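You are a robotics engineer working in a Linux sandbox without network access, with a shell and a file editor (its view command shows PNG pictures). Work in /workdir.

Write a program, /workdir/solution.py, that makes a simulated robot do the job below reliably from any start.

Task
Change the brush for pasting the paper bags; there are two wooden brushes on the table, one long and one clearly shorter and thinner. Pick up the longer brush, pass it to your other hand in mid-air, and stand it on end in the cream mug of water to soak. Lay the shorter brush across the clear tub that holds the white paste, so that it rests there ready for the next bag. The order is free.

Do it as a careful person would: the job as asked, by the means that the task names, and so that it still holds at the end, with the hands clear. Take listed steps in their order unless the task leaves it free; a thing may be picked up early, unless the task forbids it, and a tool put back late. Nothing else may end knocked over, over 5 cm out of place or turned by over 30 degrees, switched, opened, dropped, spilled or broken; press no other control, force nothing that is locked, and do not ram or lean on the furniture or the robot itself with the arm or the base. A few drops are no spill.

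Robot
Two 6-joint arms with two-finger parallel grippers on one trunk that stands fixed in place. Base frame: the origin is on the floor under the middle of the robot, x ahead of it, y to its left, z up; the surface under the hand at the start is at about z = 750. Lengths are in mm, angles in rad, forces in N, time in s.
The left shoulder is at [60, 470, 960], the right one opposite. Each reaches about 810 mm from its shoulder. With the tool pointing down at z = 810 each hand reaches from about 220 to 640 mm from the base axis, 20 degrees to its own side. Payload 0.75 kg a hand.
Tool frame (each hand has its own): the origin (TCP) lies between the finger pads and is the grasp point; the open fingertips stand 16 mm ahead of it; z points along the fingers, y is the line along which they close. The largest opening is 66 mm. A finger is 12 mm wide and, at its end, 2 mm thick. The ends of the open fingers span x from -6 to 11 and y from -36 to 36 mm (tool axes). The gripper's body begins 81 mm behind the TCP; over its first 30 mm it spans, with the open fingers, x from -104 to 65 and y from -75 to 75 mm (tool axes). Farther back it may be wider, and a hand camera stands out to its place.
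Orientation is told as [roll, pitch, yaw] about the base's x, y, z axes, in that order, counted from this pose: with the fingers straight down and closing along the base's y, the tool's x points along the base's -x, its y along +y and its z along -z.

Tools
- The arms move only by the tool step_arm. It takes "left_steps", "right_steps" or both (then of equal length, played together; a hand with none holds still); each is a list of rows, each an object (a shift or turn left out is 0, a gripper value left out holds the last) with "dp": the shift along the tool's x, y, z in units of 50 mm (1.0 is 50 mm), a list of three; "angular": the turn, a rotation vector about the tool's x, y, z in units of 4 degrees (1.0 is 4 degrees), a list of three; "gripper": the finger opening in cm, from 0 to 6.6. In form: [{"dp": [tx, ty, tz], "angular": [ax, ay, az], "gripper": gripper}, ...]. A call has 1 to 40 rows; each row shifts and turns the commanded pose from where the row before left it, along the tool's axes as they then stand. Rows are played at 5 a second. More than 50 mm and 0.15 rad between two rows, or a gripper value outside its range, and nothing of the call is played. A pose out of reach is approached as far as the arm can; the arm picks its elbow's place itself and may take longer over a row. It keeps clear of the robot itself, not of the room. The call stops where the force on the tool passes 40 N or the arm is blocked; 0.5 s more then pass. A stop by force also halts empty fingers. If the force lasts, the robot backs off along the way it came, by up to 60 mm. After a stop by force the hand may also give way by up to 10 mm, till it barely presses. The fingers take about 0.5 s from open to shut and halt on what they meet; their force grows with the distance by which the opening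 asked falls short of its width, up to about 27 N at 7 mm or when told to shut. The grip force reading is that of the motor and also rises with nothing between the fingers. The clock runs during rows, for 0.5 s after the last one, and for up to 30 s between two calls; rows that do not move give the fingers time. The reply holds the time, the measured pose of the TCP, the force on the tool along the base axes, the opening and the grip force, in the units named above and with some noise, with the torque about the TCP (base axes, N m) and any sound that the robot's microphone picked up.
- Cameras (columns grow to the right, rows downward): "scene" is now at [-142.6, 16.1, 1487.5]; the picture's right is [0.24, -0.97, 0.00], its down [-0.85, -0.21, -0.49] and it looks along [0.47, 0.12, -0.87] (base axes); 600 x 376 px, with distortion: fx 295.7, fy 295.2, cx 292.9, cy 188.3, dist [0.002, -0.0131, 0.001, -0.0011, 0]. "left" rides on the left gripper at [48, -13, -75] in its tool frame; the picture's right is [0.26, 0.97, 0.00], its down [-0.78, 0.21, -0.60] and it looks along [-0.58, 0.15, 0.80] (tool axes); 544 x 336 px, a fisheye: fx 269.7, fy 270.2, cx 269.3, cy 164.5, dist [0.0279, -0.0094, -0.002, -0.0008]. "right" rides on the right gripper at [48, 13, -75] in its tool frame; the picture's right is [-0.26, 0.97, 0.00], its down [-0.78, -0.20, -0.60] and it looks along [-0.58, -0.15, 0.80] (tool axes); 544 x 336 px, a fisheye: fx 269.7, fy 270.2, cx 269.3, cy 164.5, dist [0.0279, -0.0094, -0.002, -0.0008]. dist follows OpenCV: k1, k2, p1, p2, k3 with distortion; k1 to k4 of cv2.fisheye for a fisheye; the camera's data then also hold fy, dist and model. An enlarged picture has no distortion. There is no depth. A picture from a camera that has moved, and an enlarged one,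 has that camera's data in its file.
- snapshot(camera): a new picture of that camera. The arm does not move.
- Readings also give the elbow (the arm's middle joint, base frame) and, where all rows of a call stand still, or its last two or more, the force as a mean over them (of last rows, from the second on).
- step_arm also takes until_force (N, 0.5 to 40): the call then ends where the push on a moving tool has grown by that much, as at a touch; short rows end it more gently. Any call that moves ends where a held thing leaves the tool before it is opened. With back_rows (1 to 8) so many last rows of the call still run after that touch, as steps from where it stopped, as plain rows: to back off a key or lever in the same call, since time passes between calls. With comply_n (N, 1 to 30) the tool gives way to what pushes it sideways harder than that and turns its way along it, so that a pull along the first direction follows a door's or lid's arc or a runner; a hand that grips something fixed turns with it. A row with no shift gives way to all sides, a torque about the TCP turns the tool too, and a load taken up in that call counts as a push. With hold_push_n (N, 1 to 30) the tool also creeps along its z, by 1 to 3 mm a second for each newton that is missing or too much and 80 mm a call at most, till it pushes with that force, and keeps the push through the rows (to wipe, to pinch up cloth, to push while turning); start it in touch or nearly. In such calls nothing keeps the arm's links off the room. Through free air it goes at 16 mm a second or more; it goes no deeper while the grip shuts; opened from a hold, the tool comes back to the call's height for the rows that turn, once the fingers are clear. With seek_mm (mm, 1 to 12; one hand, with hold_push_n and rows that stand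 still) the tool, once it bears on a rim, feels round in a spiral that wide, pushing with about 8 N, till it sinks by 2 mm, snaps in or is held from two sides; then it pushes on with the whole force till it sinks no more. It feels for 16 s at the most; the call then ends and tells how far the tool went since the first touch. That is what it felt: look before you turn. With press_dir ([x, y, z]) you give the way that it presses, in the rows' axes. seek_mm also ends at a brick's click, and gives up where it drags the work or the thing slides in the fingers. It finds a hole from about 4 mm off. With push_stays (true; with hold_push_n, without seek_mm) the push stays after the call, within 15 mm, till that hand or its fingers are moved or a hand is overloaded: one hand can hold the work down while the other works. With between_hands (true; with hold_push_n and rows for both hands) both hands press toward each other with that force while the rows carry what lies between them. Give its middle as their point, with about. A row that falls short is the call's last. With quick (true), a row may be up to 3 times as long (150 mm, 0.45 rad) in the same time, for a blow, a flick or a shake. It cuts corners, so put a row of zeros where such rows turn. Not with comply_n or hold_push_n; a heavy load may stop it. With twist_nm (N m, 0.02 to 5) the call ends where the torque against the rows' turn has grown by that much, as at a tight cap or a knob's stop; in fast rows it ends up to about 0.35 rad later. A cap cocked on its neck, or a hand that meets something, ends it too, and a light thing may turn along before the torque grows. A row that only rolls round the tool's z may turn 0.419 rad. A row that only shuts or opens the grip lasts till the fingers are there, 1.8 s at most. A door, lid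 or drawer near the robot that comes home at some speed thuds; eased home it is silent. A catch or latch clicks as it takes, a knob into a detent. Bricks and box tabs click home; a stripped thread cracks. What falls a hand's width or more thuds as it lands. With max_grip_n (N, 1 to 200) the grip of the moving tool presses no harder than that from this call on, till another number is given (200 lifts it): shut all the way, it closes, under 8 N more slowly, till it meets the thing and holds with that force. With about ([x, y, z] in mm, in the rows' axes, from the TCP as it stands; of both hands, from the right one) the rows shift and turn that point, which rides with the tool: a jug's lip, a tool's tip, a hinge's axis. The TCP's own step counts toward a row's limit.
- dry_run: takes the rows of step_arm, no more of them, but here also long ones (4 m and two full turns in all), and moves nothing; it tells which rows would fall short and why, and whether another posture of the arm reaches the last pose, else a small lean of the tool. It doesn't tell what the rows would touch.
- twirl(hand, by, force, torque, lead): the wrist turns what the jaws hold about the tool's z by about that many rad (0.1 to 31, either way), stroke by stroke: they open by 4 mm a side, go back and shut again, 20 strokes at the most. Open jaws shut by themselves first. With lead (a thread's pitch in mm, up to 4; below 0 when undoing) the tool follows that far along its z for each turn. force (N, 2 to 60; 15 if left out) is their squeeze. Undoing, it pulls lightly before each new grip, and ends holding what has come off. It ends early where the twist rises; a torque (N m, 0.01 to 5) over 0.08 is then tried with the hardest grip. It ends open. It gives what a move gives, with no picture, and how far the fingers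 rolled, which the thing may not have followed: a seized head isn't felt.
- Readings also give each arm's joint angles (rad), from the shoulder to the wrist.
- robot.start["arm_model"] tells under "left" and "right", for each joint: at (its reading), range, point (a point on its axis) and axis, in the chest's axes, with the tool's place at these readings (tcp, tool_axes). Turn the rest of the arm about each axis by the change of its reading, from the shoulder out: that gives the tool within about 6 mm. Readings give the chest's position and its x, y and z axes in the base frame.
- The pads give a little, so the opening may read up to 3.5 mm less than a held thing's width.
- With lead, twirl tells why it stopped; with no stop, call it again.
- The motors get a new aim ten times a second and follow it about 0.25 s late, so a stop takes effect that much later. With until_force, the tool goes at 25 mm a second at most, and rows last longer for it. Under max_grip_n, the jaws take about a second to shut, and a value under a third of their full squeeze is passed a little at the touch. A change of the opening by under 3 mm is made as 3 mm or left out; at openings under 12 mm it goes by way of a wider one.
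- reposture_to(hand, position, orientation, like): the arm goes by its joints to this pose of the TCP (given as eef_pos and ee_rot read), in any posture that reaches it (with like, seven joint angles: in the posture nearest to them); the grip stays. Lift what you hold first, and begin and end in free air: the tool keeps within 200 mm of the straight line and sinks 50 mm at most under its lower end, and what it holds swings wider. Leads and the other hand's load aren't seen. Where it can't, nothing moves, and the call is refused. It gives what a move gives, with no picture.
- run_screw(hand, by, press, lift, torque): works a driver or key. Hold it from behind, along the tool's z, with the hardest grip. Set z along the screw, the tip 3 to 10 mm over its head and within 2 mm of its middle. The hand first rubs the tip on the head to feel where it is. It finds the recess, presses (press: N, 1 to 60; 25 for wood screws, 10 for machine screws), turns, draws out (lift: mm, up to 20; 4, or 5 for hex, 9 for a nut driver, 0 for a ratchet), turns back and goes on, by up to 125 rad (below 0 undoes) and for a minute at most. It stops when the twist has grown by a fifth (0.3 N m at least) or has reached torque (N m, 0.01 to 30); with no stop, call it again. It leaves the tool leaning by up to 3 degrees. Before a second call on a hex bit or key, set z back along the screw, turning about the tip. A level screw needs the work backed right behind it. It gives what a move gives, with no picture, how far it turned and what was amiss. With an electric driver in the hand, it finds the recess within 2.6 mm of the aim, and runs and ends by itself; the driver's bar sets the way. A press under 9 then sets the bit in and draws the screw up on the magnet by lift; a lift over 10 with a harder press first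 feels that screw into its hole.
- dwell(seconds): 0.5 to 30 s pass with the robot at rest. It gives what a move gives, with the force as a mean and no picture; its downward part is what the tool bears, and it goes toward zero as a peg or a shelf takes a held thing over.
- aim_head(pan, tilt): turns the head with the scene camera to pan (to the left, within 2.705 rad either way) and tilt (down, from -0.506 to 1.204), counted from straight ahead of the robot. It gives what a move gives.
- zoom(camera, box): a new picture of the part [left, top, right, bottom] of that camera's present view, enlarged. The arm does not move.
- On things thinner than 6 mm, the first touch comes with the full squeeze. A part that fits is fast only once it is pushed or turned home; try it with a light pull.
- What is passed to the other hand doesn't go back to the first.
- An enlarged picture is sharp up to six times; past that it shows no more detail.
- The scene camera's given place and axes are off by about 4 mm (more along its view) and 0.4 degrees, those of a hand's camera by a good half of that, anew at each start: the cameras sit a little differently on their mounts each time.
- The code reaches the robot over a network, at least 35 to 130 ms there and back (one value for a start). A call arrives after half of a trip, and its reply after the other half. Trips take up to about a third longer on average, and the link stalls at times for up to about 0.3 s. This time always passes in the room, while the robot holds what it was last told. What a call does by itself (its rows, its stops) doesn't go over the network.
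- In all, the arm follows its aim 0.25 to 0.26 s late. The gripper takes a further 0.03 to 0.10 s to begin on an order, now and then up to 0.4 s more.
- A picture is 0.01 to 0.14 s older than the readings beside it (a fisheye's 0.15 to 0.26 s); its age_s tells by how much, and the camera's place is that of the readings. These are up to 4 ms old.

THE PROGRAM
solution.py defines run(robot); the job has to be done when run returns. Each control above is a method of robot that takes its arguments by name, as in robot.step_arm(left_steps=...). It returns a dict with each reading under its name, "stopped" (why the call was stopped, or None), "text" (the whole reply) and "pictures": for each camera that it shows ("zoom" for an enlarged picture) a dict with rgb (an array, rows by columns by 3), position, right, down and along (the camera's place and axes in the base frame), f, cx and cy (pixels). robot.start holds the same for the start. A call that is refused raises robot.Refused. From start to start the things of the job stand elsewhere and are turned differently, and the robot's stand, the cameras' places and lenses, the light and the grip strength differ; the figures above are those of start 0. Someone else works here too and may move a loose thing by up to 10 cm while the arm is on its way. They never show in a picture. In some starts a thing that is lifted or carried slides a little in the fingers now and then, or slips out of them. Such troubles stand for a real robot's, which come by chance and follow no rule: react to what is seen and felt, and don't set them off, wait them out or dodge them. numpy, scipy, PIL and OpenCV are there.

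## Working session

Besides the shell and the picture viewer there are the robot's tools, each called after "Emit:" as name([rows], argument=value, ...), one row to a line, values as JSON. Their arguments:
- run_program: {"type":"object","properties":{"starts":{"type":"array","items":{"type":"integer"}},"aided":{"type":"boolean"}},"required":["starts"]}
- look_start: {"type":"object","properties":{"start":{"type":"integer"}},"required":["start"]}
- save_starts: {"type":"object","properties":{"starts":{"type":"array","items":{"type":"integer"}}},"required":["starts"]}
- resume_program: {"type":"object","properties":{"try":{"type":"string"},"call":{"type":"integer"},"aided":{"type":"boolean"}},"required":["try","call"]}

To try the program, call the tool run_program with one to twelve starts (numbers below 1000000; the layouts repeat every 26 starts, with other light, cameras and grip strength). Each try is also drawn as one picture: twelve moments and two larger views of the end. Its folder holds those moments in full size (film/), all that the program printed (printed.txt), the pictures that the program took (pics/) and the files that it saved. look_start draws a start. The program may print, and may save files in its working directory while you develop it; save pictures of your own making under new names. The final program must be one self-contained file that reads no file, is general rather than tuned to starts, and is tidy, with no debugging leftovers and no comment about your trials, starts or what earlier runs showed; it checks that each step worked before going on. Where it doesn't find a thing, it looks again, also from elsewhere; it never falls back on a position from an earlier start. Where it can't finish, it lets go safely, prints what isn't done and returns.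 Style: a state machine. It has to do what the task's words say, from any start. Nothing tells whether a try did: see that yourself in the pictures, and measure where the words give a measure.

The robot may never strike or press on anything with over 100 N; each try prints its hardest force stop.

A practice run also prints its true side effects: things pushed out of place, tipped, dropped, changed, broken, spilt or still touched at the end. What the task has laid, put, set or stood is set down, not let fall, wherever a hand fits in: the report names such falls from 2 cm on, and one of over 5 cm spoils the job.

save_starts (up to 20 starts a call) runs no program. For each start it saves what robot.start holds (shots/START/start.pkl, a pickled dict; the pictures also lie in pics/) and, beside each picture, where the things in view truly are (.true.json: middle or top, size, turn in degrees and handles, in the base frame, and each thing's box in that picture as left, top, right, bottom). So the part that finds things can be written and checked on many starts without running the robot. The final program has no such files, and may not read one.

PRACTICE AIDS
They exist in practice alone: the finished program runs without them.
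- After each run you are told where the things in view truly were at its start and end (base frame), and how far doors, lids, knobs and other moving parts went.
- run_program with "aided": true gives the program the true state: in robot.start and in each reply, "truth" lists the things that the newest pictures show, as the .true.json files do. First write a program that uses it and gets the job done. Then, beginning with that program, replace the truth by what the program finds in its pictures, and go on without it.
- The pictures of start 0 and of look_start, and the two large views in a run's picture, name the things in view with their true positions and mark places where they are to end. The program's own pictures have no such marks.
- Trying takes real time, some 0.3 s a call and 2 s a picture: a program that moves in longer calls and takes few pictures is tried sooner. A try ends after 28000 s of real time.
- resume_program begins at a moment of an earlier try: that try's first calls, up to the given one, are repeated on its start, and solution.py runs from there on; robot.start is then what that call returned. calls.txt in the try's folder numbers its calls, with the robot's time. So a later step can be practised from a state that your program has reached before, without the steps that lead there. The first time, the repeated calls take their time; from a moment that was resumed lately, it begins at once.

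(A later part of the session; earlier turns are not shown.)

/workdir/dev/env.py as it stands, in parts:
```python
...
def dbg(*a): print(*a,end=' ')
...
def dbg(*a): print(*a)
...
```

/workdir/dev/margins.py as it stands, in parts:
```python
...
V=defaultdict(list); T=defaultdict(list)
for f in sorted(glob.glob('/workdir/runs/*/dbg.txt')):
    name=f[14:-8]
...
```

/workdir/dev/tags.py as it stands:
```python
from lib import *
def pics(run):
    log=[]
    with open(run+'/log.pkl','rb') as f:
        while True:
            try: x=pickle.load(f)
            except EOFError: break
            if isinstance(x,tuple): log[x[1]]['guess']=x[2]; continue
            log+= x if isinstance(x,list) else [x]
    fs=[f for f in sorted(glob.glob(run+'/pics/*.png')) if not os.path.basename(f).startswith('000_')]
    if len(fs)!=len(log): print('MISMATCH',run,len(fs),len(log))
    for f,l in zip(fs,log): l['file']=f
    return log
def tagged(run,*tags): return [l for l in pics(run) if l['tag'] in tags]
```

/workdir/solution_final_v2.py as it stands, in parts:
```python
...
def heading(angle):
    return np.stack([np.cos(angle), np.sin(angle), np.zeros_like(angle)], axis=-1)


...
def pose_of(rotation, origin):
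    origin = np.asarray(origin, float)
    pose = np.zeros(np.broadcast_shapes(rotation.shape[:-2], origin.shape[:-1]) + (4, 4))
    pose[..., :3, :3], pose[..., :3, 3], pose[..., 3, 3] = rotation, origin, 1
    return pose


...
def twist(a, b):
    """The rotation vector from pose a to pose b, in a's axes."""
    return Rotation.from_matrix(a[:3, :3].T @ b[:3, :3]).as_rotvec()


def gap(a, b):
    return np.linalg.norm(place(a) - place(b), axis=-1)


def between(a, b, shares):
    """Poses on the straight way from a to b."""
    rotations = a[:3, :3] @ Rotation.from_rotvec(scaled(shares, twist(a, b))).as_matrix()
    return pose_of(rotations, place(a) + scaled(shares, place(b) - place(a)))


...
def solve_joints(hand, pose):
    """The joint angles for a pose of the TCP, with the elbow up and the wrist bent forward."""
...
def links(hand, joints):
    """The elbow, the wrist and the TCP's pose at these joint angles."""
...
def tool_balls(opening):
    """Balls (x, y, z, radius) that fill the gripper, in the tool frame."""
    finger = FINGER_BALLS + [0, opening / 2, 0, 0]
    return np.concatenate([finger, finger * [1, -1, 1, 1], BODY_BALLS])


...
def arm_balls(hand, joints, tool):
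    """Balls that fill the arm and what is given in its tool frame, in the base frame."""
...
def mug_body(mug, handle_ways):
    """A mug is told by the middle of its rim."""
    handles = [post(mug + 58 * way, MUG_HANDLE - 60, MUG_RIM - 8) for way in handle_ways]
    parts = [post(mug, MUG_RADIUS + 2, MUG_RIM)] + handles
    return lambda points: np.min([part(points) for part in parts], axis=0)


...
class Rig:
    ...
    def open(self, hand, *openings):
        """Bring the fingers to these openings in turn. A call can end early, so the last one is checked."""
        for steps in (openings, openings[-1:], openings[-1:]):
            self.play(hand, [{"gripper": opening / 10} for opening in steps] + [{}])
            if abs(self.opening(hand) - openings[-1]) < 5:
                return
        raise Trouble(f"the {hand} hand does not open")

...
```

```bash
cd /workdir && sed -n 260,480p src/e_job.py; cat src/x_dbg.py; cat build.sh
```

```text
            if kind in self.lying:
                return state
            if self.searches[kind] < MOST_SEARCHES:
                self.wanted = kind
                return self.search
        return None

    def search(self):
        """Look for a brush with the hands' cameras, first where the robot's plate hides the table."""
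        rig, centre = self.rig, self.work_spot()
        for x, aside in ((225, 0), (225, -220), (225, 220), (430, -170), (430, 170), (600, 0)):
            spot = np.array([x, centre[1] + aside, TABLE])
            plan = min([plan_look(hand, spot, self.obstacles()) for hand in HANDS], key=lambda plan: plan.cost)
            if not np.isfinite(plan.cost):
                continue
            self.park(OTHER[plan.hand])
            rig.open(plan.hand, WIDE_OPEN)
            self.travel(plan.hand, plan.pose)
            found = find_lying(self.eyes.from_hand(plan.hand), spot, (200, 260), self.tub, self.standing)
            if self.wanted in found:
                self.lying[self.wanted] = found[self.wanted]
                dbg_world(self)  #DBG
                return self.choose
        self.searches[self.wanted] += 1
        raise Trouble(f"the {self.wanted.name} is not found")

    def pick_long(self):
        self.pick(LONG, self.plan_long(), self.tried[self.pick_long])
        return self.choose

    def pass_on(self):
        """Pass the long brush to the other hand in mid-air."""
        rig, (giver,) = self.rig, self.rig.held
        taker, grip = OTHER[giver], rig.held[giver][1]
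        self.park(taker)
        for _ in range(3):
            offer, take = plan_meeting(giver, grip, rig.joints(giver), self.work_spot(), self.obstacles(),
                                       self.tried[self.pass_on])
            dbg(f"  plan cost {offer.cost:.1f} s {held_at(grip):.0f}")  #DBG
            if not np.isfinite(offer.cost):
                raise Trouble("the hands find no place to meet")
            self.travel(giver, offer.pose)
            brush = self.see_held(giver, [self.eyes.close_up(self.held_ends(giver))], 7.0)
            if brush is None:
                brush = rig.pose(giver) @ grip
                break
            grip = grip_of(rig.pose(giver), brush)
            rig.held[giver] = LONG, grip
            if dot(axis_of(brush), axis_of(offer.pose @ offer.grip)) > np.cos(12 * DEG):
                break
        self.tried[self.pass_on].append(offer.pose)
        taken = receiving_grip(grip)
        pose = motion_onto(offer.pose @ offer.grip, brush, 0) @ take.pose @ take.grip @ inverse(taken)
        rig.open(taker, WIDE_OPEN)
        self.travel(taker, backed_off(pose, HOVER + 30))
        seen, ready = self.line_up(taker, LONG, pose, taken)
        if not ready:
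            raise Trouble(f"the {taker} hand cannot be lined up with the long brush")
        rig.grasp(taker, LONG, seen)
        self.taker, self.way_out = taker, (giver, backed_off(rig.pose(giver), 90))
        rig.release(giver, 48)
        self.withdraw()
        self.park(giver)
        return self.choose

    def see_mug(self, hand):
        """Find the mug anew, and return the pose of the brush that is held over it.

        One picture does not tell how far away the brush is, so two are taken and lined up on the mug's rim.
        """
        points = np.vstack([self.held_ends(hand), around(self.mug, 90, (TABLE, MUG_RIM))])
        views = [self.eyes.close_up(points, aside) for aside in (-STEREO_PAN, STEREO_PAN)]
        mugs = [find_mug(view, self.mug, 110) for view in views]
        if any(mug is None for mug in mugs):
            raise Trouble("the mug is not to be seen under the brush")
        dbg("    mugs", *mugs)  #DBG
        middle = np.mean(mugs, axis=0)  # a camera that sits askew on its mount errs in opposite ways in the two
        if np.linalg.norm(middle - self.mug) > 25 or np.linalg.norm(mugs[0] - mugs[1]) > 55:
            raise Trouble("the mug is no longer where it was")
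        self.mug = middle
        for view, mug in zip(views, mugs):
            view.align(mug, self.mug)
        brush = self.see_held(hand, views, 15.0)
        if brush is None:
            raise Trouble("the brush is not to be seen over the mug")
        self.rig.held[hand] = LONG, grip_of(self.rig.pose(hand), brush)
        dbg_tip(self, brush)  #DBG
        return brush

    def stand_long(self):
        rig, (hand,) = self.rig, self.rig.held
        grip, tried = rig.held[hand][1], self.tried[self.stand_long]
        plan = plan_stand(hand, grip, self.mug, self.obstacles(), tried, rig.joints(hand), self.room_for_narrow())
        dbg(f"  plan cost {plan.cost:.1f} s {held_at(grip):.0f}")  #DBG
        if not np.isfinite(plan.cost):
            raise Trouble("the mug is out of reach")
        tried.append(plan.pose)
        self.travel(hand, over_mug(plan.pose @ grip, self.mug, 85) @ inverse(grip))
        for _ in range(6):
            brush = self.see_mug(hand)
            lean = np.clip(np.arccos(-axis_of(brush)[2]), LEAN - 3 * DEG, LEAN + 2 * DEG)
            leaning = in_mug(self.mug, -unit(axis_of(brush) * [1, 1, 0]), lean)
            error = along(brush, LONG.length) - self.mug
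            dbg(f"  tip over mug {error} lean {np.degrees(np.arccos(-axis_of(brush)[2])):.0f}")  #DBG
            if np.linalg.norm(error[:2]) < 8 and error[2] < 40:
                break
            height = 25 if np.linalg.norm(error[:2]) < 45 else 45
            rig.settle(hand, motion_onto(brush, over_mug(leaning, self.mug, height), LONG.length) @ rig.pose(hand))
        else:
            raise Trouble("the bristles cannot be brought over the mug")
        start = rig.pose(hand)
        self.way_out = hand, raised(start, 40)
        entry, end = [motion_onto(brush, target, LONG.length) @ start
                      for target in (over_mug(leaning, self.mug, -8), leaning)]
        rig.follow(hand, [start, entry, end], 10.0)
        rig.settle(hand, end, 4.0, tries=1)
        tip = along(self.see_mug(hand), LONG.length)
        dbg(f"  tip in mug {tip - self.mug}")  #DBG
        if np.linalg.norm((tip - self.mug)[:2]) > MUG_RADIUS + 8 or tip[2] > MUG_FLOOR + 35:
            raise Trouble("the bristles have not gone into the mug")
        if tip[2] > MUG_FLOOR + 8:
            rig.move(hand, raised(rig.pose(hand), MUG_FLOOR - tip[2]), 8.0)
        pose, towards = rig.pose(hand), -unit(axis_of(leaning) * [1, 1, 0])
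        self.way_out = hand, drawn_back(pose, towards)
        self.standing = in_mug(self.mug, towards, RESTING_LEAN)
        rig.release(hand, WIDE_OPEN)
        rig.move(hand, drawn_back(pose, towards, 0.0), 10.0)
        self.withdraw()
        return self.survey

    def pick_narrow(self):
        self.pick(NARROW, self.plan_narrow(), self.tried[self.pick_narrow])
        self.set_down = False
        return self.choose

    def see_tub(self, hand):
        """Check the tub's place, and return the pose of the brush that is held over it.

        One picture does not tell how the brush slopes, so that is taken from the readings.
        """
        view = self.eyes.close_up(np.vstack([self.held_ends(hand), around(place(self.tub), 150, (TUB_RIM,))]))
        tub, brush = find_tub(view, place(self.tub), 100, trust=0.18), self.see_held(hand, [view], 5.0)
        if tub is None:
            raise Trouble("the tub is not to be seen")
        if gap(tub, self.tub) > 25:
            raise Trouble("the tub is no longer where it was")
        grip = self.rig.held[hand][1]
        expected = self.rig.pose(hand) @ grip
        return expected if brush is None else sloped(brush, held_at(grip), slope_of(expected))

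    def lay_narrow(self):
        rig, (hand,) = self.rig, self.rig.held
        grip, tried = rig.held[hand][1], self.tried[self.lay_narrow]
        plan = plan_lay(hand, self.tried[self.pick_narrow][-1], grip, self.tub, self.obstacles(), tried)
        dbg(f"  plan cost {plan.cost:.1f} s {held_at(grip):.0f} grip {place(grip)} {axis_of(grip)}")  #DBG
        if self.needs_relay(plan):
            return self.put_down
        if not np.isfinite(plan.cost):
            raise Trouble("the tub is out of reach")
        tried.append(plan.pose)
        self.travel(hand, raised(plan.pose, LOOK_HEIGHT))
        rig.settle(hand, raised(plan.pose, LOOK_HEIGHT), 8.0)
        target = raised(sloped(plan.pose @ grip, held_at(grip), -5 * DEG), 3)  # the far side of the rim is met first
        pose = motion_onto(self.see_tub(hand), target, held_at(grip)) @ rig.pose(hand)
        dbg(f"  lay change {place(pose) - place(plan.pose)} {np.degrees(twist(plan.pose, pose))}")  #DBG
        self.way_out = hand, raised(pose, 75)
        rig.settle(hand, raised(pose, 25))
        if not lies_across(self.tub, raised(sloped(self.see_tub(hand), held_at(grip), 0), -25)):
            raise Trouble("the narrow brush is not in place over the tub")
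        for _ in range(2):  # no fine corrections here: a held brush that bears on the rim stirs the paste
            rig.move(hand, pose, 5.0)
            dbg(f"  lay error {place(rig.pose(hand)) - place(pose)}")  #DBG
            if rig.pose(hand)[2, 3] < pose[2, 3] + 8:
                break
        else:
            raise Trouble("the narrow brush does not come down on the tub")
        self.set_down = True
        rig.release(hand, NARROW_OPENING)
        self.withdraw()
        return self.survey

    def put_down(self):
        """Lay the held brush on a bare part of the table."""
        rig, (hand,) = self.rig, self.rig.held
        (kind, grip), spot = rig.held[hand], self.work_spot()
        self.park(hand)
        view = self.eyes.close_up(around(spot, 400, (TABLE,)))
        plan = plan_put_down(hand, kind, grip, view, spot, self.obstacles())
        dbg(f"  plan cost {plan.cost:.1f}", dbg_brush(plan.pose @ grip, kind))  #DBG
        if not np.isfinite(plan.cost):
            raise Trouble(f"there is no free place for the {kind.name}")
        self.travel(hand, backed_off(plan.pose))
        self.way_out = hand, backed_off(plan.pose, HOVER + 15)
        rig.settle(hand, backed_off(plan.pose, NEAR), 6.0)
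        rig.touch_down(hand, plan.pose)
        rig.release(hand, NARROW_OPENING)
        self.withdraw()
        return self.survey

    def recover(self):
        """Get clear of things, keeping hold of what is still held, and look again."""
        rig = self.rig
        if self.way_out and self.way_out[0] not in rig.held and rig.opening(self.way_out[0]) < NARROW_OPENING:
            rig.open(self.way_out[0], NARROW_OPENING)
        self.withdraw()
        return self.survey

    def give_up(self):
        """Put down what is held, and park the arms."""
        self.withdraw()
        if self.rig.held:
            self.put_down()
        for hand in HANDS:
            self.park(hand)
        return None


def run(robot):
    Job(robot).run()


import pickle as _pk, builtins as _bi, time as _time
np.set_printoptions(precision=1, suppress=True, linewidth=200)
_LOG, DBG, _T, _N = [], {}, {}, {'state': '', 'job': None}
_OUT, _PK = open('dbg.txt', 'w'), open('log.pkl', 'wb')
def dbg(*a):
    _bi.print(*a, file=_OUT, flush=True)
def dbg_move(rig, hand, rows):
    r = rig.reading
    dbg(f"      t{r['time']:.0f} {hand[0]} n{len(rows)} p{place(rig.pose(hand))} q{np.round(np.degrees(rig.joints(hand))).astype(int)} F{np.round(r[hand+'_ft_force']).astype(int)} w{r[hand+'_width']} g{r[hand+'_grasp_force']}", r['stopped'] or '', *[f'{k}: {v}' for k, v in r.items() if 'sound' in k or 'hear' in k])
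    for line in r['text'].split('\n'):
        if 'out of reach' in line or 'heard' in line or 'sound' in line or 'thud' in line: dbg('   NOTE', line[:260])
    if r['stopped']: dbg('   TEXT', r['text'][:300].replace('\n', ' | '))
def dbg_pic(cam, reply):
    truth = [t for t in reply.get('truth', []) if 'yaw' in t]
    for t in truth: _T[t['name']] = t
    paste = [(t['centre'], t['top_z']) for t in reply.get('truth', []) if t['name'] == 'starch paste']
    if paste and paste != _N.get('paste'): _N['paste'] = paste; dbg('  PASTE', *paste)
    j = _N['job']
    _LOG.append(dict(tag=_N['state'], cam=cam, truth=truth, held={h: (k.name, g) for h, (k, g) in j.rig.held.items()}, reading={k: v for k, v in j.rig.reading.items() if k not in ('pictures', 'truth', 'text', 'arm_model')}, **({} if cam == 'zoom' else {'hand': cam})))
    _pk.dump(_LOG[-1], _PK); _PK.flush()
    dbg(f"    pic#{len(_LOG)-1} {cam}")
def dbg_state(job, state):
    _N['state'], _N['job'] = state.__name__, job
    if state.__name__ != 'choose': dbg('STATE', state.__name__, f"t{job.rig.reading['time']:.0f} cpu{_time.process_time():.0f}")
def dbg_brush(b, kind):
    if b is None: return 'None'
    u = axis_of(b)
    return f"mid{along(b, kind.length/2)} yaw{np.degrees(np.arctan2(u[1],u[0])):.1f} el{np.degrees(np.arcsin(u[2])):.1f}"
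def _true(name, kind=None):
    t = _T.get(name)
    if not t: return ''
    el = f" el{np.degrees(np.arcsin(np.clip((t['foot_top_z'][1]-t['foot_top_z'][0]-9)/kind.length,0,1))):.0f}" if kind else ''
    return f"TRUE {t['centre']} yaw{t['yaw']}{el} foot{t['foot_top_z'][0]}"
def dbg_true(kind, b):
    dbg('  held', dbg_brush(b, kind), _true('paste brush' if kind is LONG else 'narrow brush', kind))
def dbg_world(j):
    dbg('  mug', j.mug, len(j.handle_ways), _true('mug')); dbg('  tub', place(j.tub), round(np.degrees(np.arctan2(j.tub[1,0], j.tub[0,0]))), _true('paste tub'))
    dbg('  long', dbg_brush(j.lying.get(LONG, j.standing), LONG), _true('paste brush', LONG)); dbg('  narrow', dbg_brush(j.lying.get(NARROW), NARROW), _true('narrow brush', NARROW))
def dbg_guess(*a):
    _pk.dump(('guess', len(_LOG) - 1, a), _PK); _PK.flush()

def dbg_tip(j, b):
    t, m = _T.get('paste brush'), _T.get('mug')
    if not t or not m: return
    ext = t['foot_top_z'][1] - t['foot_top_z'][0]; el = 1.0
    for _ in range(4): el = np.arcsin(np.clip((ext - 9 * np.cos(el)) / 341, 0, 1))
    tip = np.array(t['centre']) + 170.5 * (heading(t['yaw'] * DEG) * np.cos(el) - Z * np.sin(el))
    mug = np.array(m['centre']) - 19 * heading(m['yaw'] * DEG); mug[2] = MUG_RIM
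    dbg('  TIPERR', along(b, 341) - j.mug - tip + mug, 'true', tip - mug)
#!/bin/sh
cd /workdir/src
if [ "$1" = final ]; then cat a_base.py b_view.py b_find.py c_plan.py d_rig.py e_job.py | grep -v '#DBG' > ../solution.py
else cat a_base.py b_view.py b_find.py c_plan.py d_rig.py e_job.py x_dbg.py > ../solution.py; fi
python3 -m py_compile ../solution.py && wc -l ../solution.py
```

View /workdir/dev/ends046.png

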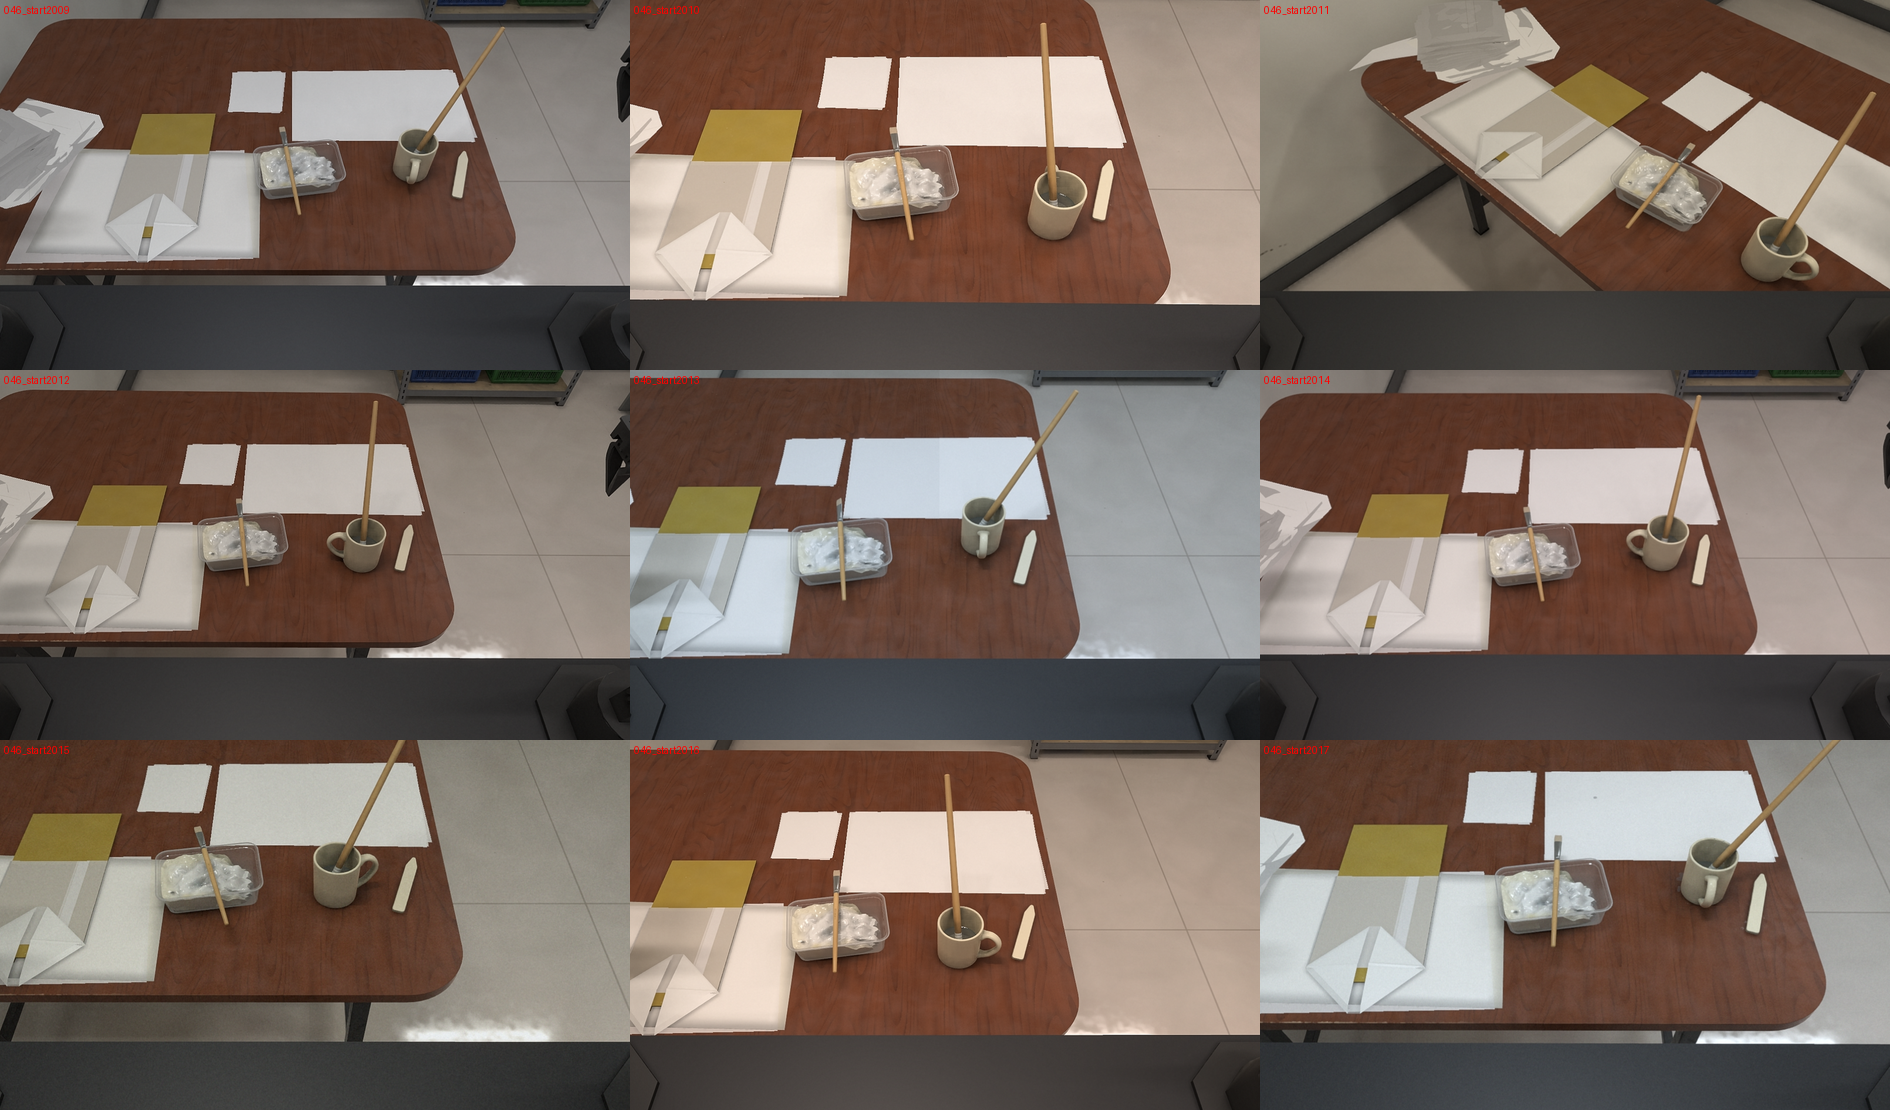

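```bash
cd /workdir && cat > dev/nudge.py <<'EOF'
import sys, pickle, numpy as np
sys.path.insert(0,'/workdir/dev')
import importlib.util
spec = importlib.util.spec_from_file_location('sol', '/workdir/solution_final_v2.py'); S = importlib.util.module_from_spec(spec); sys.modules['sol']=S; spec.loader.exec_module(S)
np.set_printoptions(precision=1, suppress=True, linewidth=200)
def load(p):
    out=[]
    with open(p,'rb') as f:
        while True:
            try: out.append(pickle.load(f))
            except EOFError: break
    return [o for o in out if isinstance(o, dict)]
log = load(sys.argv[1]+'/log.pkl')
from scipy.spatial.transform import Rotation
mug=None
for i,e in enumerate(log):
    m=[t for t in e['truth'] if t['name']=='mug']
    if m and mug is None:
        m0=m[0]; mug=np.array(m0['centre'])-19*S.heading(np.array(m0['yaw']*S.DEG)); mug[2]=845; way=S.heading(np.array(m0['yaw']*S.DEG)); print('mug',mug,m0)
    r=e['reading']
    if mug is None: continue
    s=f"{i} {e['tag']} {e['cam']} t{r['time']:.0f}"
    for h in S.HANDS:
        P=S.pose_of(Rotation.from_euler('xyz', r[h+'_ee_rot']).as_matrix()@S.TOOL_DOWN, r[h+'_eef_pos'])
        b=S.arm_balls(h,S.solve_joints(h,P),S.tool_balls(r[h+'_width']))
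        d=S.mug_body(mug,[way])(b[:,:3])-b[:,3]
        k=np.argmin(d)
        if d[k]<80: s+=f" | {h} room {d[k]:.0f} ball {k} {b[k]} x{P[:3,0].round(2)} z{P[:3,2].round(2)}"
    print(s, *[(t['centre'],t['yaw']) for t in m])
EOF
python3 dev/nudge.py runs/047_start2017; ls runs/047_start2017 runs/047_start2017/film
```

```text
mug [ 527.  -247.3  845. ] {'name': 'mug', 'centre': [508.0, -247.0, 797.0], 'size': [116.0, 78.0, 95.0], 'yaw': 179.0, 'tilt': 0, 'foot_top_z': [750.0, 845.0], 'handles': [[455.0, -246.0, 805.0]]}
0 survey zoom t6 ([508.0, -247.0, 797.0], 179.0)
1 survey zoom t6 ([508.0, -247.0, 797.0], 179.0)
2 survey zoom t6 ([508.0, -247.0, 797.0], 179.0)
3 survey zoom t6 ([508.0, -247.0, 797.0], 179.0)
4 pick_long left t20 ([508.0, -247.0, 797.0], 179.0)
5 pick_long left t21 ([508.0, -247.0, 797.0], 179.0)
6 pick_long left t23 ([508.0, -247.0, 797.0], 179.0)
7 pass_on zoom t31 ([508.0, -247.0, 797.0], 179.0)
8 pass_on right t39 | right room 7 ball 14 [ 488.4 -212.1  863.5   15. ] x[-1.  -0.3  0. ] z[-0.3  1.   0. ] ([508.0, -247.0, 797.0], 179.0)
9 pass_on right t45 | right room 1 ball 14 [ 485.9 -213.4  855.6   15. ] x[-1.  -0.3  0.1] z[-0.3  1.   0. ] ([508.0, -247.0, 798.0], 180.0)
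10 pass_on right t50 | right room 25 ball 29 [ 503.8 -290.1  914.6   45. ] x[-1.  -0.3  0.1] z[-0.3  1.   0. ] ([505.0, -228.0, 804.0], -180.0)
11 pass_on right t55 | right room 22 ball 29 [ 496.5 -263.9  912.    45. ] x[-1.  -0.3  0.1] z[-0.3  1.   0. ] ([509.0, -250.0, 797.0], 172.0)
12 pass_on right t57 | right room 32 ball 29 [ 496.5 -261.3  922.1   45. ] x[-1.  -0.3  0.1] z[-0.3  1.   0. ] ([509.0, -250.0, 797.0], 172.0)
13 stand_long zoom t76 ([509.0, -250.0, 797.0], 172.0)
14 stand_long zoom t76 ([509.0, -250.0, 797.0], 172.0)
15 stand_long zoom t84 ([509.0, -250.0, 797.0], 172.0)
16 stand_long zoom t84 ([509.0, -250.0, 797.0], 172.0)
17 stand_long zoom t93 | right room 34 ball 24 [ 482.  -339.   863.4   30. ] x[ 0.2 -0.3  0.9] z[0.6 0.8 0.1] ([509.0, -250.0, 797.0], 172.0)
18 stand_long zoom t93 | right room 34 ball 24 [ 482.  -339.   863.4   30. ] x[ 0.2 -0.3  0.9] z[0.6 0.8 0.1] ([509.0, -250.0, 797.0], 172.0)
19 survey zoom t111 ([509.0, -250.0, 797.0], 172.0)
20 survey zoom t111 ([509.0, -250.0, 797.0], 172.0)
21 survey zoom t111 ([509.0, -250.0, 797.0], 172.0)
22 survey zoom t111 ([509.0, -250.0, 797.0], 172.0)
23 pick_narrow left t125 ([509.0, -250.0, 797.0], 172.0)
24 pick_narrow left t130 ([509.0, -250.0, 797.0], 172.0)
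25 pick_narrow left t133 ([509.0, -250.0, 797.0], 172.0)
26 lay_narrow zoom t143 ([509.0, -250.0, 797.0], 172.0)
27 lay_narrow zoom t151 ([509.0, -250.0, 797.0], 172.0)
28 survey zoom t165 ([509.0, -250.0, 797.0], 172.0)
29 survey zoom t165 ([509.0, -250.0, 797.0], 172.0)
30 survey zoom t165 ([509.0, -250.0, 797.0], 172.0)
31 survey zoom t165 ([509.0, -250.0, 797.0], 172.0)
runs/047_start2017:
calls.txt
dbg.txt
film
film.png
log.pkl
pics
printed.txt
solution.py

runs/047_start2017/film:
00_0s.png
01_13s.png
02_27s.png
03_39s.png
04_51s.png
05_64s.png
06_88s.png
07_101s.png
08_117s.png
09_131s.png
10_151s.png
11_167s.png
```

View /workdir/runs/047_start2017/film.png

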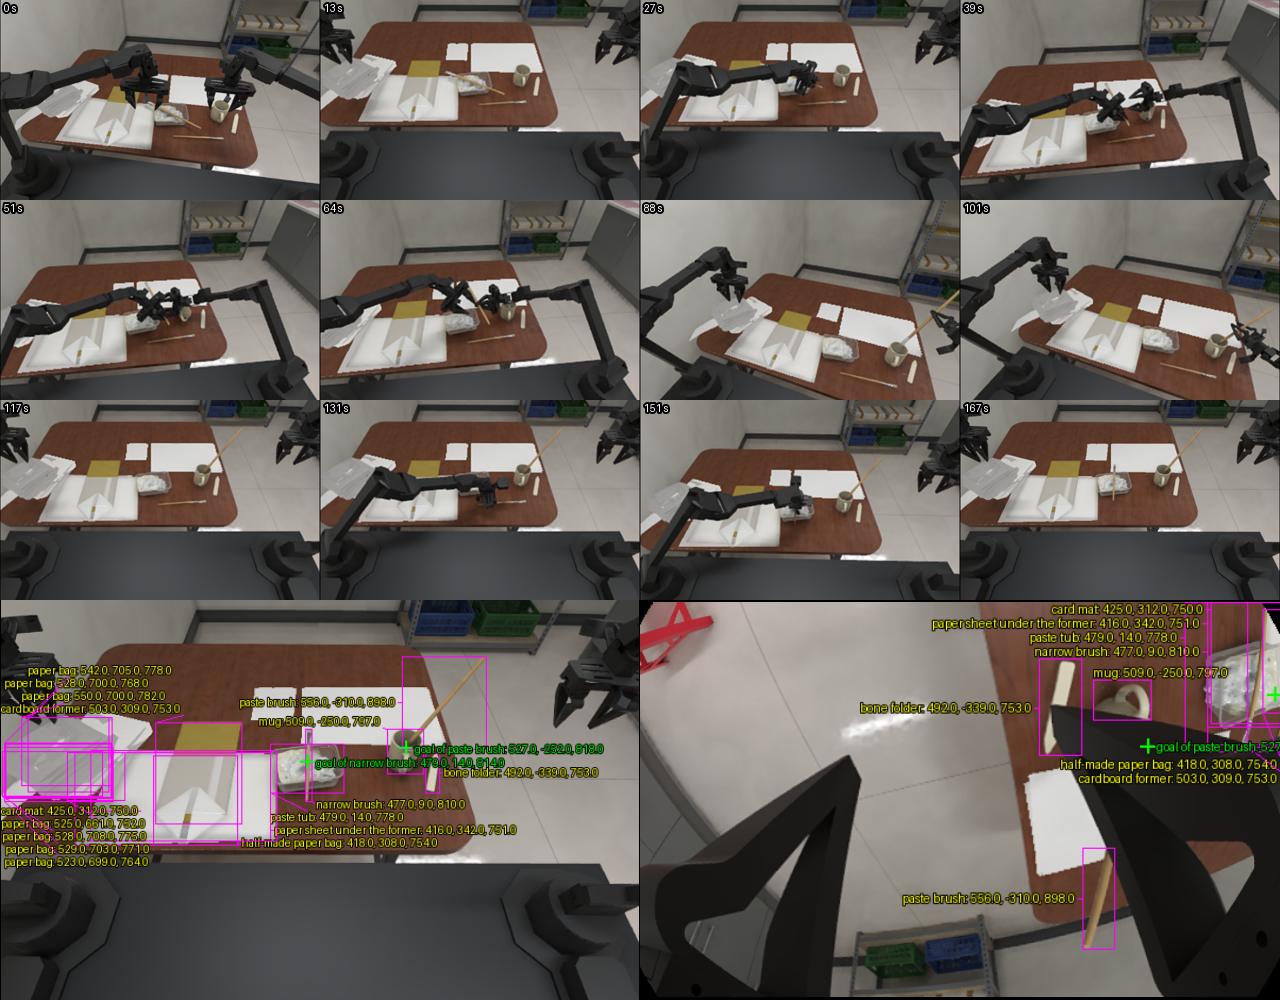

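```bash
cd /workdir && python3 dev/nudge.py runs/047_start2005 | tail -22; sed -n '/STATE pick_narrow/,/STATE survey/p' runs/047_start2005/dbg.txt | cut -c1-220; grep -n "narrow\|mug" runs/047_start2005/dbg.txt | head -20; cat dev/plantest.py
```

```text
8 pass_on right t41 | left room 64 ball 14 [435.4 191.7 924.   15. ] x[ 0.7 -0.7  0. ] z[-0.6 -0.7 -0.4] ([412.0, 158.0, 797.0], -135.0)
9 pass_on right t43 | left room 64 ball 14 [435.3 191.9 924.   15. ] x[ 0.7 -0.7  0. ] z[-0.6 -0.6 -0.4] ([412.0, 158.0, 797.0], -135.0)
10 pass_on right t45 | left room 64 ball 14 [435.7 191.7 924.2  15. ] x[ 0.7 -0.7  0. ] z[-0.6 -0.7 -0.4] ([412.0, 158.0, 797.0], -135.0)
11 stand_long zoom t72 ([412.0, 158.0, 797.0], -135.0)
12 stand_long zoom t72 ([412.0, 158.0, 797.0], -135.0)
13 stand_long zoom t83 ([412.0, 158.0, 797.0], -135.0)
14 stand_long zoom t83 ([412.0, 158.0, 797.0], -135.0)
15 stand_long zoom t93 | right room 44 ball 24 [421.6  57.5 874.3  30. ] x[ 0.3 -0.2  0.9] z[0.3 1.  0.1] ([412.0, 158.0, 797.0], -135.0)
16 stand_long zoom t93 | right room 44 ball 24 [421.6  57.5 874.3  30. ] x[ 0.3 -0.2  0.9] z[0.3 1.  0.1] ([412.0, 158.0, 797.0], -135.0)
17 survey zoom t112 ([412.0, 158.0, 797.0], -135.0)
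18 survey zoom t112 ([412.0, 158.0, 797.0], -135.0)
19 survey zoom t112 ([412.0, 158.0, 797.0], -135.0)
20 survey zoom t112 ([412.0, 158.0, 797.0], -135.0)
21 pick_narrow left t124 | left room 44 ball 24 [329.6 112.8 899.7  30. ] x[-0.7  0.7  0.2] z[-0.2  0.1 -1. ] ([412.0, 158.0, 797.0], -135.0)
22 pick_narrow left t126 | left room 29 ball 24 [314.1 111.7 858.2  30. ] x[-0.7  0.7  0.3] z[-0.2  0.1 -1. ] ([412.0, 158.0, 797.0], -135.0)
23 pick_narrow left t132 | left room 29 ball 24 [309.7 114.  835.5  30. ] x[-0.6  0.7  0.2] z[-0.2  0.1 -1. ] ([412.0, 158.0, 797.0], -135.0)
24 lay_narrow zoom t146 ([421.0, 161.0, 797.0], -128.0)
25 lay_narrow zoom t152 ([421.0, 161.0, 797.0], -128.0)
26 survey zoom t164 ([421.0, 161.0, 797.0], -128.0)
27 survey zoom t164 ([421.0, 161.0, 797.0], -128.0)
28 survey zoom t164 ([421.0, 161.0, 797.0], -128.0)
29 survey zoom t164 ([421.0, 161.0, 797.0], -128.0)
STATE pick_narrow t112 cpu11
  plan left cost 2.4+1.6 s 135 z [-0.2  0.1 -1. ]
      t119 l n2 p[ 341.5  471.  1079.2] q[  1 -14 102  -1  93   0] F[-2  0 -5] w38.2 g0.1 
      t122 l n14 p[257.9 178.7 848.2] q[-53  20 107  -6  67  -7] F[2 0 5] w38.2 g0.0 
      t124 l n5 p[249.9 178.8 828.7] q[-53  22 109  -7  63  -6] F[ 4 -4  7] w38.2 g0.1 
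    pic#21 left
    measure n62 whole[1 0] misfit 5.2 bias 0.18 d [-0.3 -0.8  5.1] a [4.  4.1]
  standoff 65.0 error [-0.5 -1.   5.7] moved [-0.5 -1.1 -5.1]
      t126 l n6 p[238.4 182.7 787.7] q[-54  26 112  -8  56  -1] F[1 0 5] w38.2 g0.1 
    pic#22 left
    measure n62 whole[1 0] misfit 17.7 bias 0.49 d [ 1.4 -1.7  0.6] a [0.3 0.5]
  standoff 28.0 error [-0.7 -0.6  0.6] moved [-1.8 -2.3 -5.6]
      t127 l n2 p[237.8 183.3 786.7] q[-54  26 112  -8  56  -1] F[ 1 -2  3] w26.2 g0.0 
      t129 l n6 p[234.4 184.3 767.1] q[-54  28 113  -9  52  -1] F[ 4 -3  5] w26.2 g0.0 
      t130 l n4 p[234.2 185.  764.7] q[-54  29 113  -9  52   0] F[3 1 9] w26.2 g0.3 
      t132 l n4 p[234.3 184.9 764.6] q[-54  29 113  -9  52   0] F[ 2  0 17] w26.4 g0.4 
    pic#23 left
    measure n58 whole[0 0] misfit 24.5 bias 0.00 d [-5.3 -1.2 -7.2] a [0.1 0.1]
  standoff 0 error [ 3.3 -2.6 -1.7] moved [-2.7 -2.3  1.7]
      t133 l n2 p[237.6 187.8 764. ] q[-54  29 113  -8  52  -1] F[ 9  0 16] w8.6 g21.8 
      t135 l n5 p[230.2 189.4 769.8] q[-55  28 113  -8  54  -1] F[  5  -7 -10] w8.6 g21.4 
      t137 l n5 p[234.4 188.6 784.6] q[-54  26 113  -8  56  -1] F[  0  -2 -11] w8.6 g21.8 
      t140 l n15 p[308.2 184.8 858.6] q[-47  24  98  -5  73   3] F[-2  1 -9] w8.6 g21.8 
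STATE lay_narrow t140 cpu13
  plan cost 1.9 s 136 grip [-127.7   -0.   -37.3] [0.9 0.  0.3]
      t146 l n25 p[284.9 343.4 918.9] q[-14  -9 131 -22  65 -60] F[13 -5 -1] w8.6 g23.0 
    pic#24 zoom
    tub score 1.11 paste 1.00 3111
    measure n16 whole[0 1] misfit 26.4 bias 0.01 d [-0.4 -1.8 -0.7] a [-6.1 -1.6]
  lay change [-1.9  0.3  2.5] [-1.4 -4.9  6. ]
      t151 l n8 p[284.3 346.3 853.4] q[-18  -1 137 -19  49 -57] F[3 1 7] w8.6 g21.6 
      t152 l n4 p[280.4 347.7 843.9] q[-18   0 137 -19  49 -56] F[-2  1  4] w8.6 g22.0 
    pic#25 zoom
    tub score 1.03 paste 1.00 2975
    measure n19 whole[0 1] misfit 36.4 bias 0.24 d [ 0.2 -1.5 -0.5] a [-5.1 -1.6]
      t156 l n8 p[281.1 346.1 821.5] q[-18   5 138 -20  44 -54] F[4 1 7] w8.6 g22.2 
  lay error [ 0.5 -0.8  0.7]
      t158 l n6 p[280.4 346.3 821.2] q[-18   5 138 -20  44 -54] F[1 1 6] w26.6 g0.2 
      t161 l n10 p[273.6 348.7 885.9] q[-18  -6 134 -16  60 -60] F[ -1   0 -11] w26.6 g0.1 
STATE survey t161 cpu15
9:    mug share 0.95 ring 1.00
14:    handle 1 narrow brush n49 whole[1 0] tufts[0.  0.1] misfit 13.8 bias -0.14 mid[239.2 181.2 755. ] yaw137.4 el0.0
15:    handle 1 narrow brush n49 whole[0 1] tufts[0.1 0. ] misfit 34.6 bias -0.31 mid[285.6 138.5 755. ] yaw-42.6 el0.0
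16:  mug [422.6 168.4 845. ] 7 TRUE [412.0, 158.0, 797.0] yaw-135.0 foot750.0
19:  narrow mid[239.2 181.2 755. ] yaw137.4 el0.0 TRUE [239.0, 183.0, 755.0] yaw138.0 el1 foot749.0
67:    mug share 0.88 ring 1.00
68:    mug share 0.93 ring 1.00
69:    mugs [423.7 168.1 845. ] [423.7 171.9 845. ]
72:  tip over mug [ 13.1 -15.7  87.3] lean 24
79:    mug share 0.92 ring 0.97
80:    mug share 0.89 ring 0.95
81:    mugs [423.7 167.9 845. ] [423.8 171.8 845. ]
84:  tip over mug [-4.9 -3.5 27.8] lean 24
89:    mug share 0.94 ring 0.95
90:    mug share 0.88 ring 0.94
91:    mugs [423.3 167.6 845. ] [423.5 171.4 845. ]
94:  tip in mug [-22.3  13.7 -89.7]
104:    mug share 0.91 ring 0.95
107:    handle 1 narrow brush n49 whole[1 0] tufts[0.  0.2] misfit 13.6 bias -0.16 mid[238.9 181.6 755. ] yaw137.4 el0.0
108:    handle 1 narrow brush n49 whole[0 1] tufts[0.2 0. ] misfit 34.3 bias -0.35 mid[285.3 138.9 755. ] yaw-42.6 el0.0
from env import *
import sys
for f in('d_rig','e_job'): exec(compile(open(f'/workdir/src/{f}.py').read(),f,'exec'))
class R:
    def __init__(s,n): s.start=pickle.load(open(f'/workdir/shots/{n}/start.pkl','rb'))
EYE=np.array([-133.5,0,1495.])
def job(n):
    j=Job(R(n)); T=true_of(truth(n)); j.mug=place(T['mug']); j.tub=T['tub']
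    j.handle_ways=np.array([axis_of(T['mug']),unit((j.mug-EYE)*[1,1,0])]); j.lying={LONG:T['long'],NARROW:T['narrow']}; return j
el=lambda q:round(solve_joints(q.hand,q.pose)[2]/DEG)
def chain(j):
    t=time.time(); pl=j.plan_long()
    if pl is None: return 'NO LONG',np.inf
    p,st=pl
    del j.lying[LONG]
    spot=(place(j.tub)+j.mug)/2
    o,k=plan_meeting(p.hand,p.grip,solve_joints(p.hand,p.pose),spot,j.obstacles(),[])
    S=plan_stand(k.hand,k.grip,j.mug,j.obstacles(),[],solve_joints(k.hand,k.pose),j.room_for_narrow())
    j.standing=in_mug(j.mug,-unit(axis_of(S.pose@S.grip)*[1,1,0]),RESTING_LEAN)
    pn=j.plan_narrow()
    if pn is None: return 'NO NARROW',np.inf
    a,b=pn; rl=lambda q:-np.degrees(np.arcsin((q.pose@q.grip)[2,1])); x=f'rolls {rl(a):.0f} {rl(b):.0f}'
    return f'pick {p.hand[0]} {p.cost:.1f} s{held_at(p.grip):.0f} e{el(p)} meet {o.cost:.1f} stand {S.cost:.1f} e{el(S)} narrow {a.hand[0]} {a.cost:.1f} s{held_at(a.grip):.0f} e{el(a)} lay {b.hand[0]} {b.cost:.1f} e{el(b)} {x} {time.time()-t:.1f}s', max(p.cost,o.cost,S.cost,a.cost,b.cost)
def one(a):
    n,seed=a; r=np.random.default_rng(seed*100+n); j=job(n); what='-'; d=np.zeros(3)
    if seed:
        what=['narrow','narrow','mug','tub'][seed%4]
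        for _ in range(50):
            j=job(n); d=heading(np.array(r.uniform(0,7)))*r.uniform(60,100)
            if what=='narrow':
                b=j.lying[NARROW]; c=along(b,124); j.lying[NARROW]=shift(c+d)@turn(Z,r.uniform(-.3,.3))@shift(-c)@b
            elif what=='mug': j.mug=j.mug+d
            else: j.tub=shift(d)@j.tub; j.lying[LONG]=shift(d)@j.lying[LONG]
            P=along(j.lying[NARROW],np.linspace(0,248,20))
            if beyond_rim(j.tub,P).min()>15 and np.linalg.norm((P-j.mug)[:,:2],axis=1).min()>60 and beyond_rim(j.tub,j.mug)>60 and P[:,0].mean()>190 and j.mug[0]>225: break
    s,c=chain(j); return n,what,d[:2].round(),s,c
if __name__=='__main__':
    from multiprocessing import Pool
    seeds=[int(x) for x in sys.argv[2:]]
    with Pool(os.cpu_count()) as P: res=P.map(one,[(n,s) for s in seeds for n in range(26)])
    for r in res:
        if r[-1]>float(sys.argv[1]): print(*r[:-1])
    print(len(res))
```

```bash
cd /workdir && for r in $(ls runs | cut -c1-3 | sort -u); do echo -n "$r:$(ls runs/${r}_*/dbg.txt 2>/dev/null | wc -l) "; done; echo; cat dev/env.py | head -50
cat > dev/audit.py <<'EOF'
import sys, re, glob, numpy as np, importlib.util, collections
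spec = importlib.util.spec_from_file_location('sol', '/workdir/solution_final_v2.py'); S = importlib.util.module_from_spec(spec); sys.modules['sol']=S; spec.loader.exec_module(S)
np.set_printoptions(precision=0, suppress=True, linewidth=200)
num=lambda s: np.array([float(x) for x in s.replace(',',' ').split()])
first=int(sys.argv[1]); lim=float(sys.argv[2])
res=collections.defaultdict(list)
for f in sorted(glob.glob('/workdir/runs/*/dbg.txt')):
    run=f.split('/')[-2]
    if int(run[:3])<first: continue
    state=None; mug=None; best={}; prev={}
    for l in open(f):
        if l.startswith('STATE'): state=l.split()[1]
        m=re.match(r'  mug \[(.*?)\] (\d+) ?(TRUE \[(.*?)\] yaw(\S+))?',l)
        if m:
            if m[3]:
                way=S.heading(np.array(float(m[5])*S.DEG)); mug=num(m[4])-19*way; mug[2]=845; ways=[way]
            else: mug=num(m[1]); ways=[]
        m=re.match(r'\s+t(\d+) ([lr]) n(\d+) p\[(.*?)\] q\[(.*?)\] F\[.*?\] w(\S+)',l)
        if m and mug is not None:
            h={'l':'left','r':'right'}[m[2]]; q=num(m[5])*S.DEG; P=S.links(h,q)[2]; P[:3,3]=num(m[4])
            poses=P[None]
            if h in prev and S.gap(prev[h],P)<150 and np.linalg.norm(S.twist(prev[h],P))<0.3: poses=S.between(prev[h],P,np.linspace(0.2,1,5))
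            prev[h]=P
            b=S.arm_balls(h,S.solve_joints(h,poses),S.tool_balls(float(m[6])))
            d=(S.mug_body(mug,ways)(b[...,:3])-b[...,3]); k=np.unravel_index(np.argmin(d),d.shape)
            if state not in best or d[k]<best[state][0]: best[state]=(d[k],run,m[1],h,k[1])
    for s,v in best.items(): res[s].append(v)
for s,v in res.items():
    v.sort(); d=np.array([x[0] for x in v]); print(s,len(v),'pcts',np.percentile(d,[0,5,10,25,50]))
    for x in v:
        if x[0]<lim: print('    %.0f'%x[0],*x[1:])
EOF
python3 dev/audit.py 25 22
```

```text
003:0 004:0 005:0 006:0 007:1 008:6 009:3 010:3 011:0 012:8 013:0 014:0 015:0 016:0 017:0 018:0 019:6 020:10 021:6 022:0 023:4 024:8 025:6 026:8 027:10 028:6 029:4 030:12 031:12 032:1 033:1 034:1 035:6 036:1 037:12 038:8 039:0 040:0 041:2 042:0 043:1 044:3 045:0 046:0 047:2 
from tags import *
import time
np.set_printoptions(precision=1,suppress=True,linewidth=200)
for f in ('a_base','b_view','b_find','c_plan'):
    if os.path.exists(f'/workdir/src/{f}.py'): exec(compile(open(f'/workdir/src/{f}.py').read(),f,'exec'))
OLD=['/workdir/runs/'+r for r in ['007_start0','008_start3','008_start9','008_start12','008_start15','008_start19','008_start24']]
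def cast(run,cam): return colour_cast(load(f'{run}/pics/000_{cam}.png')['rgb'])
def view_of(run,l): return View(load(l['file']),cast(run,l.get('hand','scene')))
def survey_of(run): return View(stitched([load(l['file']) for l in tagged(run,'tile')]),cast(run,'scene'))
def true_of(things):
    T={t['name']:t for t in things}; o={}
    for n,k,key in(('paste brush',LONG,'long'),('narrow brush',NARROW,'narrow')):
        if n in T:
            u=heading(np.array(T[n]['yaw']*DEG)); o[key]=frame(np.array(T[n]['centre'])-u*k.length/2,u)
    if 'mug' in T:
        u=heading(np.array(T['mug']['yaw']*DEG)); c=np.array(T['mug']['centre'])-19*u; c[2]=MUG_RIM; o['mug']=frame(c,u,Z)
    if 'paste tub' in T:
        t=np.array(T['paste tub']['centre']); t[2]=TUB_RIM; o['tub']=frame(t,heading(np.array(T['paste tub']['yaw']*DEG)),Z)
    return o
def u8(a): return np.clip(a,0,255).astype(np.uint8)
def poly(im,v,P,col=(0,255,0)):
    p=v.pixels(np.array(P))
    if np.abs(p).max()<1e4: cv2.polylines(im,[np.int32(p*16)],False,col,1,cv2.LINE_AA,4)
def dbg(*a): print(*a,end=' ')
DBG={}
def dbg(*a): print(*a)
def dbg_brush(b, kind):
    u = axis_of(b)
    return f"mid{along(b, kind.length/2)} yaw{np.degrees(np.arctan2(u[1],u[0])):.1f} el{np.degrees(np.arcsin(u[2])):.1f}"
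def tcp_of(l,h=None):
    h=h or l['hand']; r=l['reading']
    return pose_of(Rotation.from_euler('xyz',r[h+'_ee_rot']).as_matrix()@TOOL_DOWN,r[h+'_eef_pos'])
def show_fit(v,kind,b,tr):
    im=u8(v.rgb).copy()
    if tr is not None:
        for p in v.pixels(tr.eye+tr.sides.reshape(-1,3)*100): cv2.circle(im,np.int32(p*16).tolist(),10,(0,0,255),-1,cv2.LINE_AA,4)
        for p,w in zip(v.pixels(v.eye+tr.ends*100),tr.whole): cv2.circle(im,np.int32(p).tolist(),5,(0,255,0) if w else (255,0,0),1)
    if b is not None: poly(im,v,along(b,np.linspace(0,kind.length,30)))
    return im
def dbg_guess(*a): pass
pick_long 92 pcts [15. 19. 26. 33. 61.]
    15 027_start78 22 right 11
    15 026_start62 59 right 10
    15 038_start234 27 right 11
    18 026_start57 61 right 24
    19 031_start156 21 right 11
    19 038_start260 23 right 11
    22 027_start52 30 right 11
pass_on 92 pcts [ 1.  9. 12. 35. 46.]
    1 047_start2017 45 right 14
    5 030_start145 38 right 14
    6 026_start65 79 right 14
    6 038_start241 39 right 14
    9 038_start246 38 right 14
    9 044_start246 40 right 14
    11 030_start149 44 right 14
    11 025_start71 45 right 14
    11 037_start227 46 right 14
    12 030_start137 46 right 14
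    16 027_start97 52 right 19
    17 030_start143 47 right 14
    20 035_start149 48 right 14
    20 031_start172 48 right 14
    20 044_start1023 80 right 19
    21 037_start221 40 right 14
    22 026_start59 41 right 14
stand_long 90 pcts [ 7. 17. 20. 27. 35.]
    7 026_start65 130 right 24
    9 031_start185 81 right 24
    13 025_start70 93 right 24
    15 037_start227 95 right 24
    16 030_start144 103 right 24
    19 025_start44 87 right 24
    19 041_start1023 115 right 24
    19 031_start172 93 right 24
    20 030_start149 95 right 24
    20 030_start143 104 right 24
    20 038_start246 95 right 24
    21 031_start178 88 right 24
    21 035_start144 86 right 24
survey 90 pcts [225. 264. 308. 333. 391.]
pick_narrow 90 pcts [ 6. 23. 26. 39. 72.]
    6 037_start228 146 left 24
    10 035_start160 117 left 19
    18 031_start160 122 left 19
    19 038_start238 136 right 14
lay_narrow 86 pcts [ 79.  99. 108. 122. 139.]
search 9 pcts [ 96. 103. 109. 151. 153.]
recover 20 pcts [13. 31. 35. 44. 69.]
    13 044_start246 51 right 14
put_down 1 pcts [101. 101. 101. 101. 101.]
give_up 4 pcts [15. 18. 20. 27. 33.]
    15 029_start107 137 left 23
```

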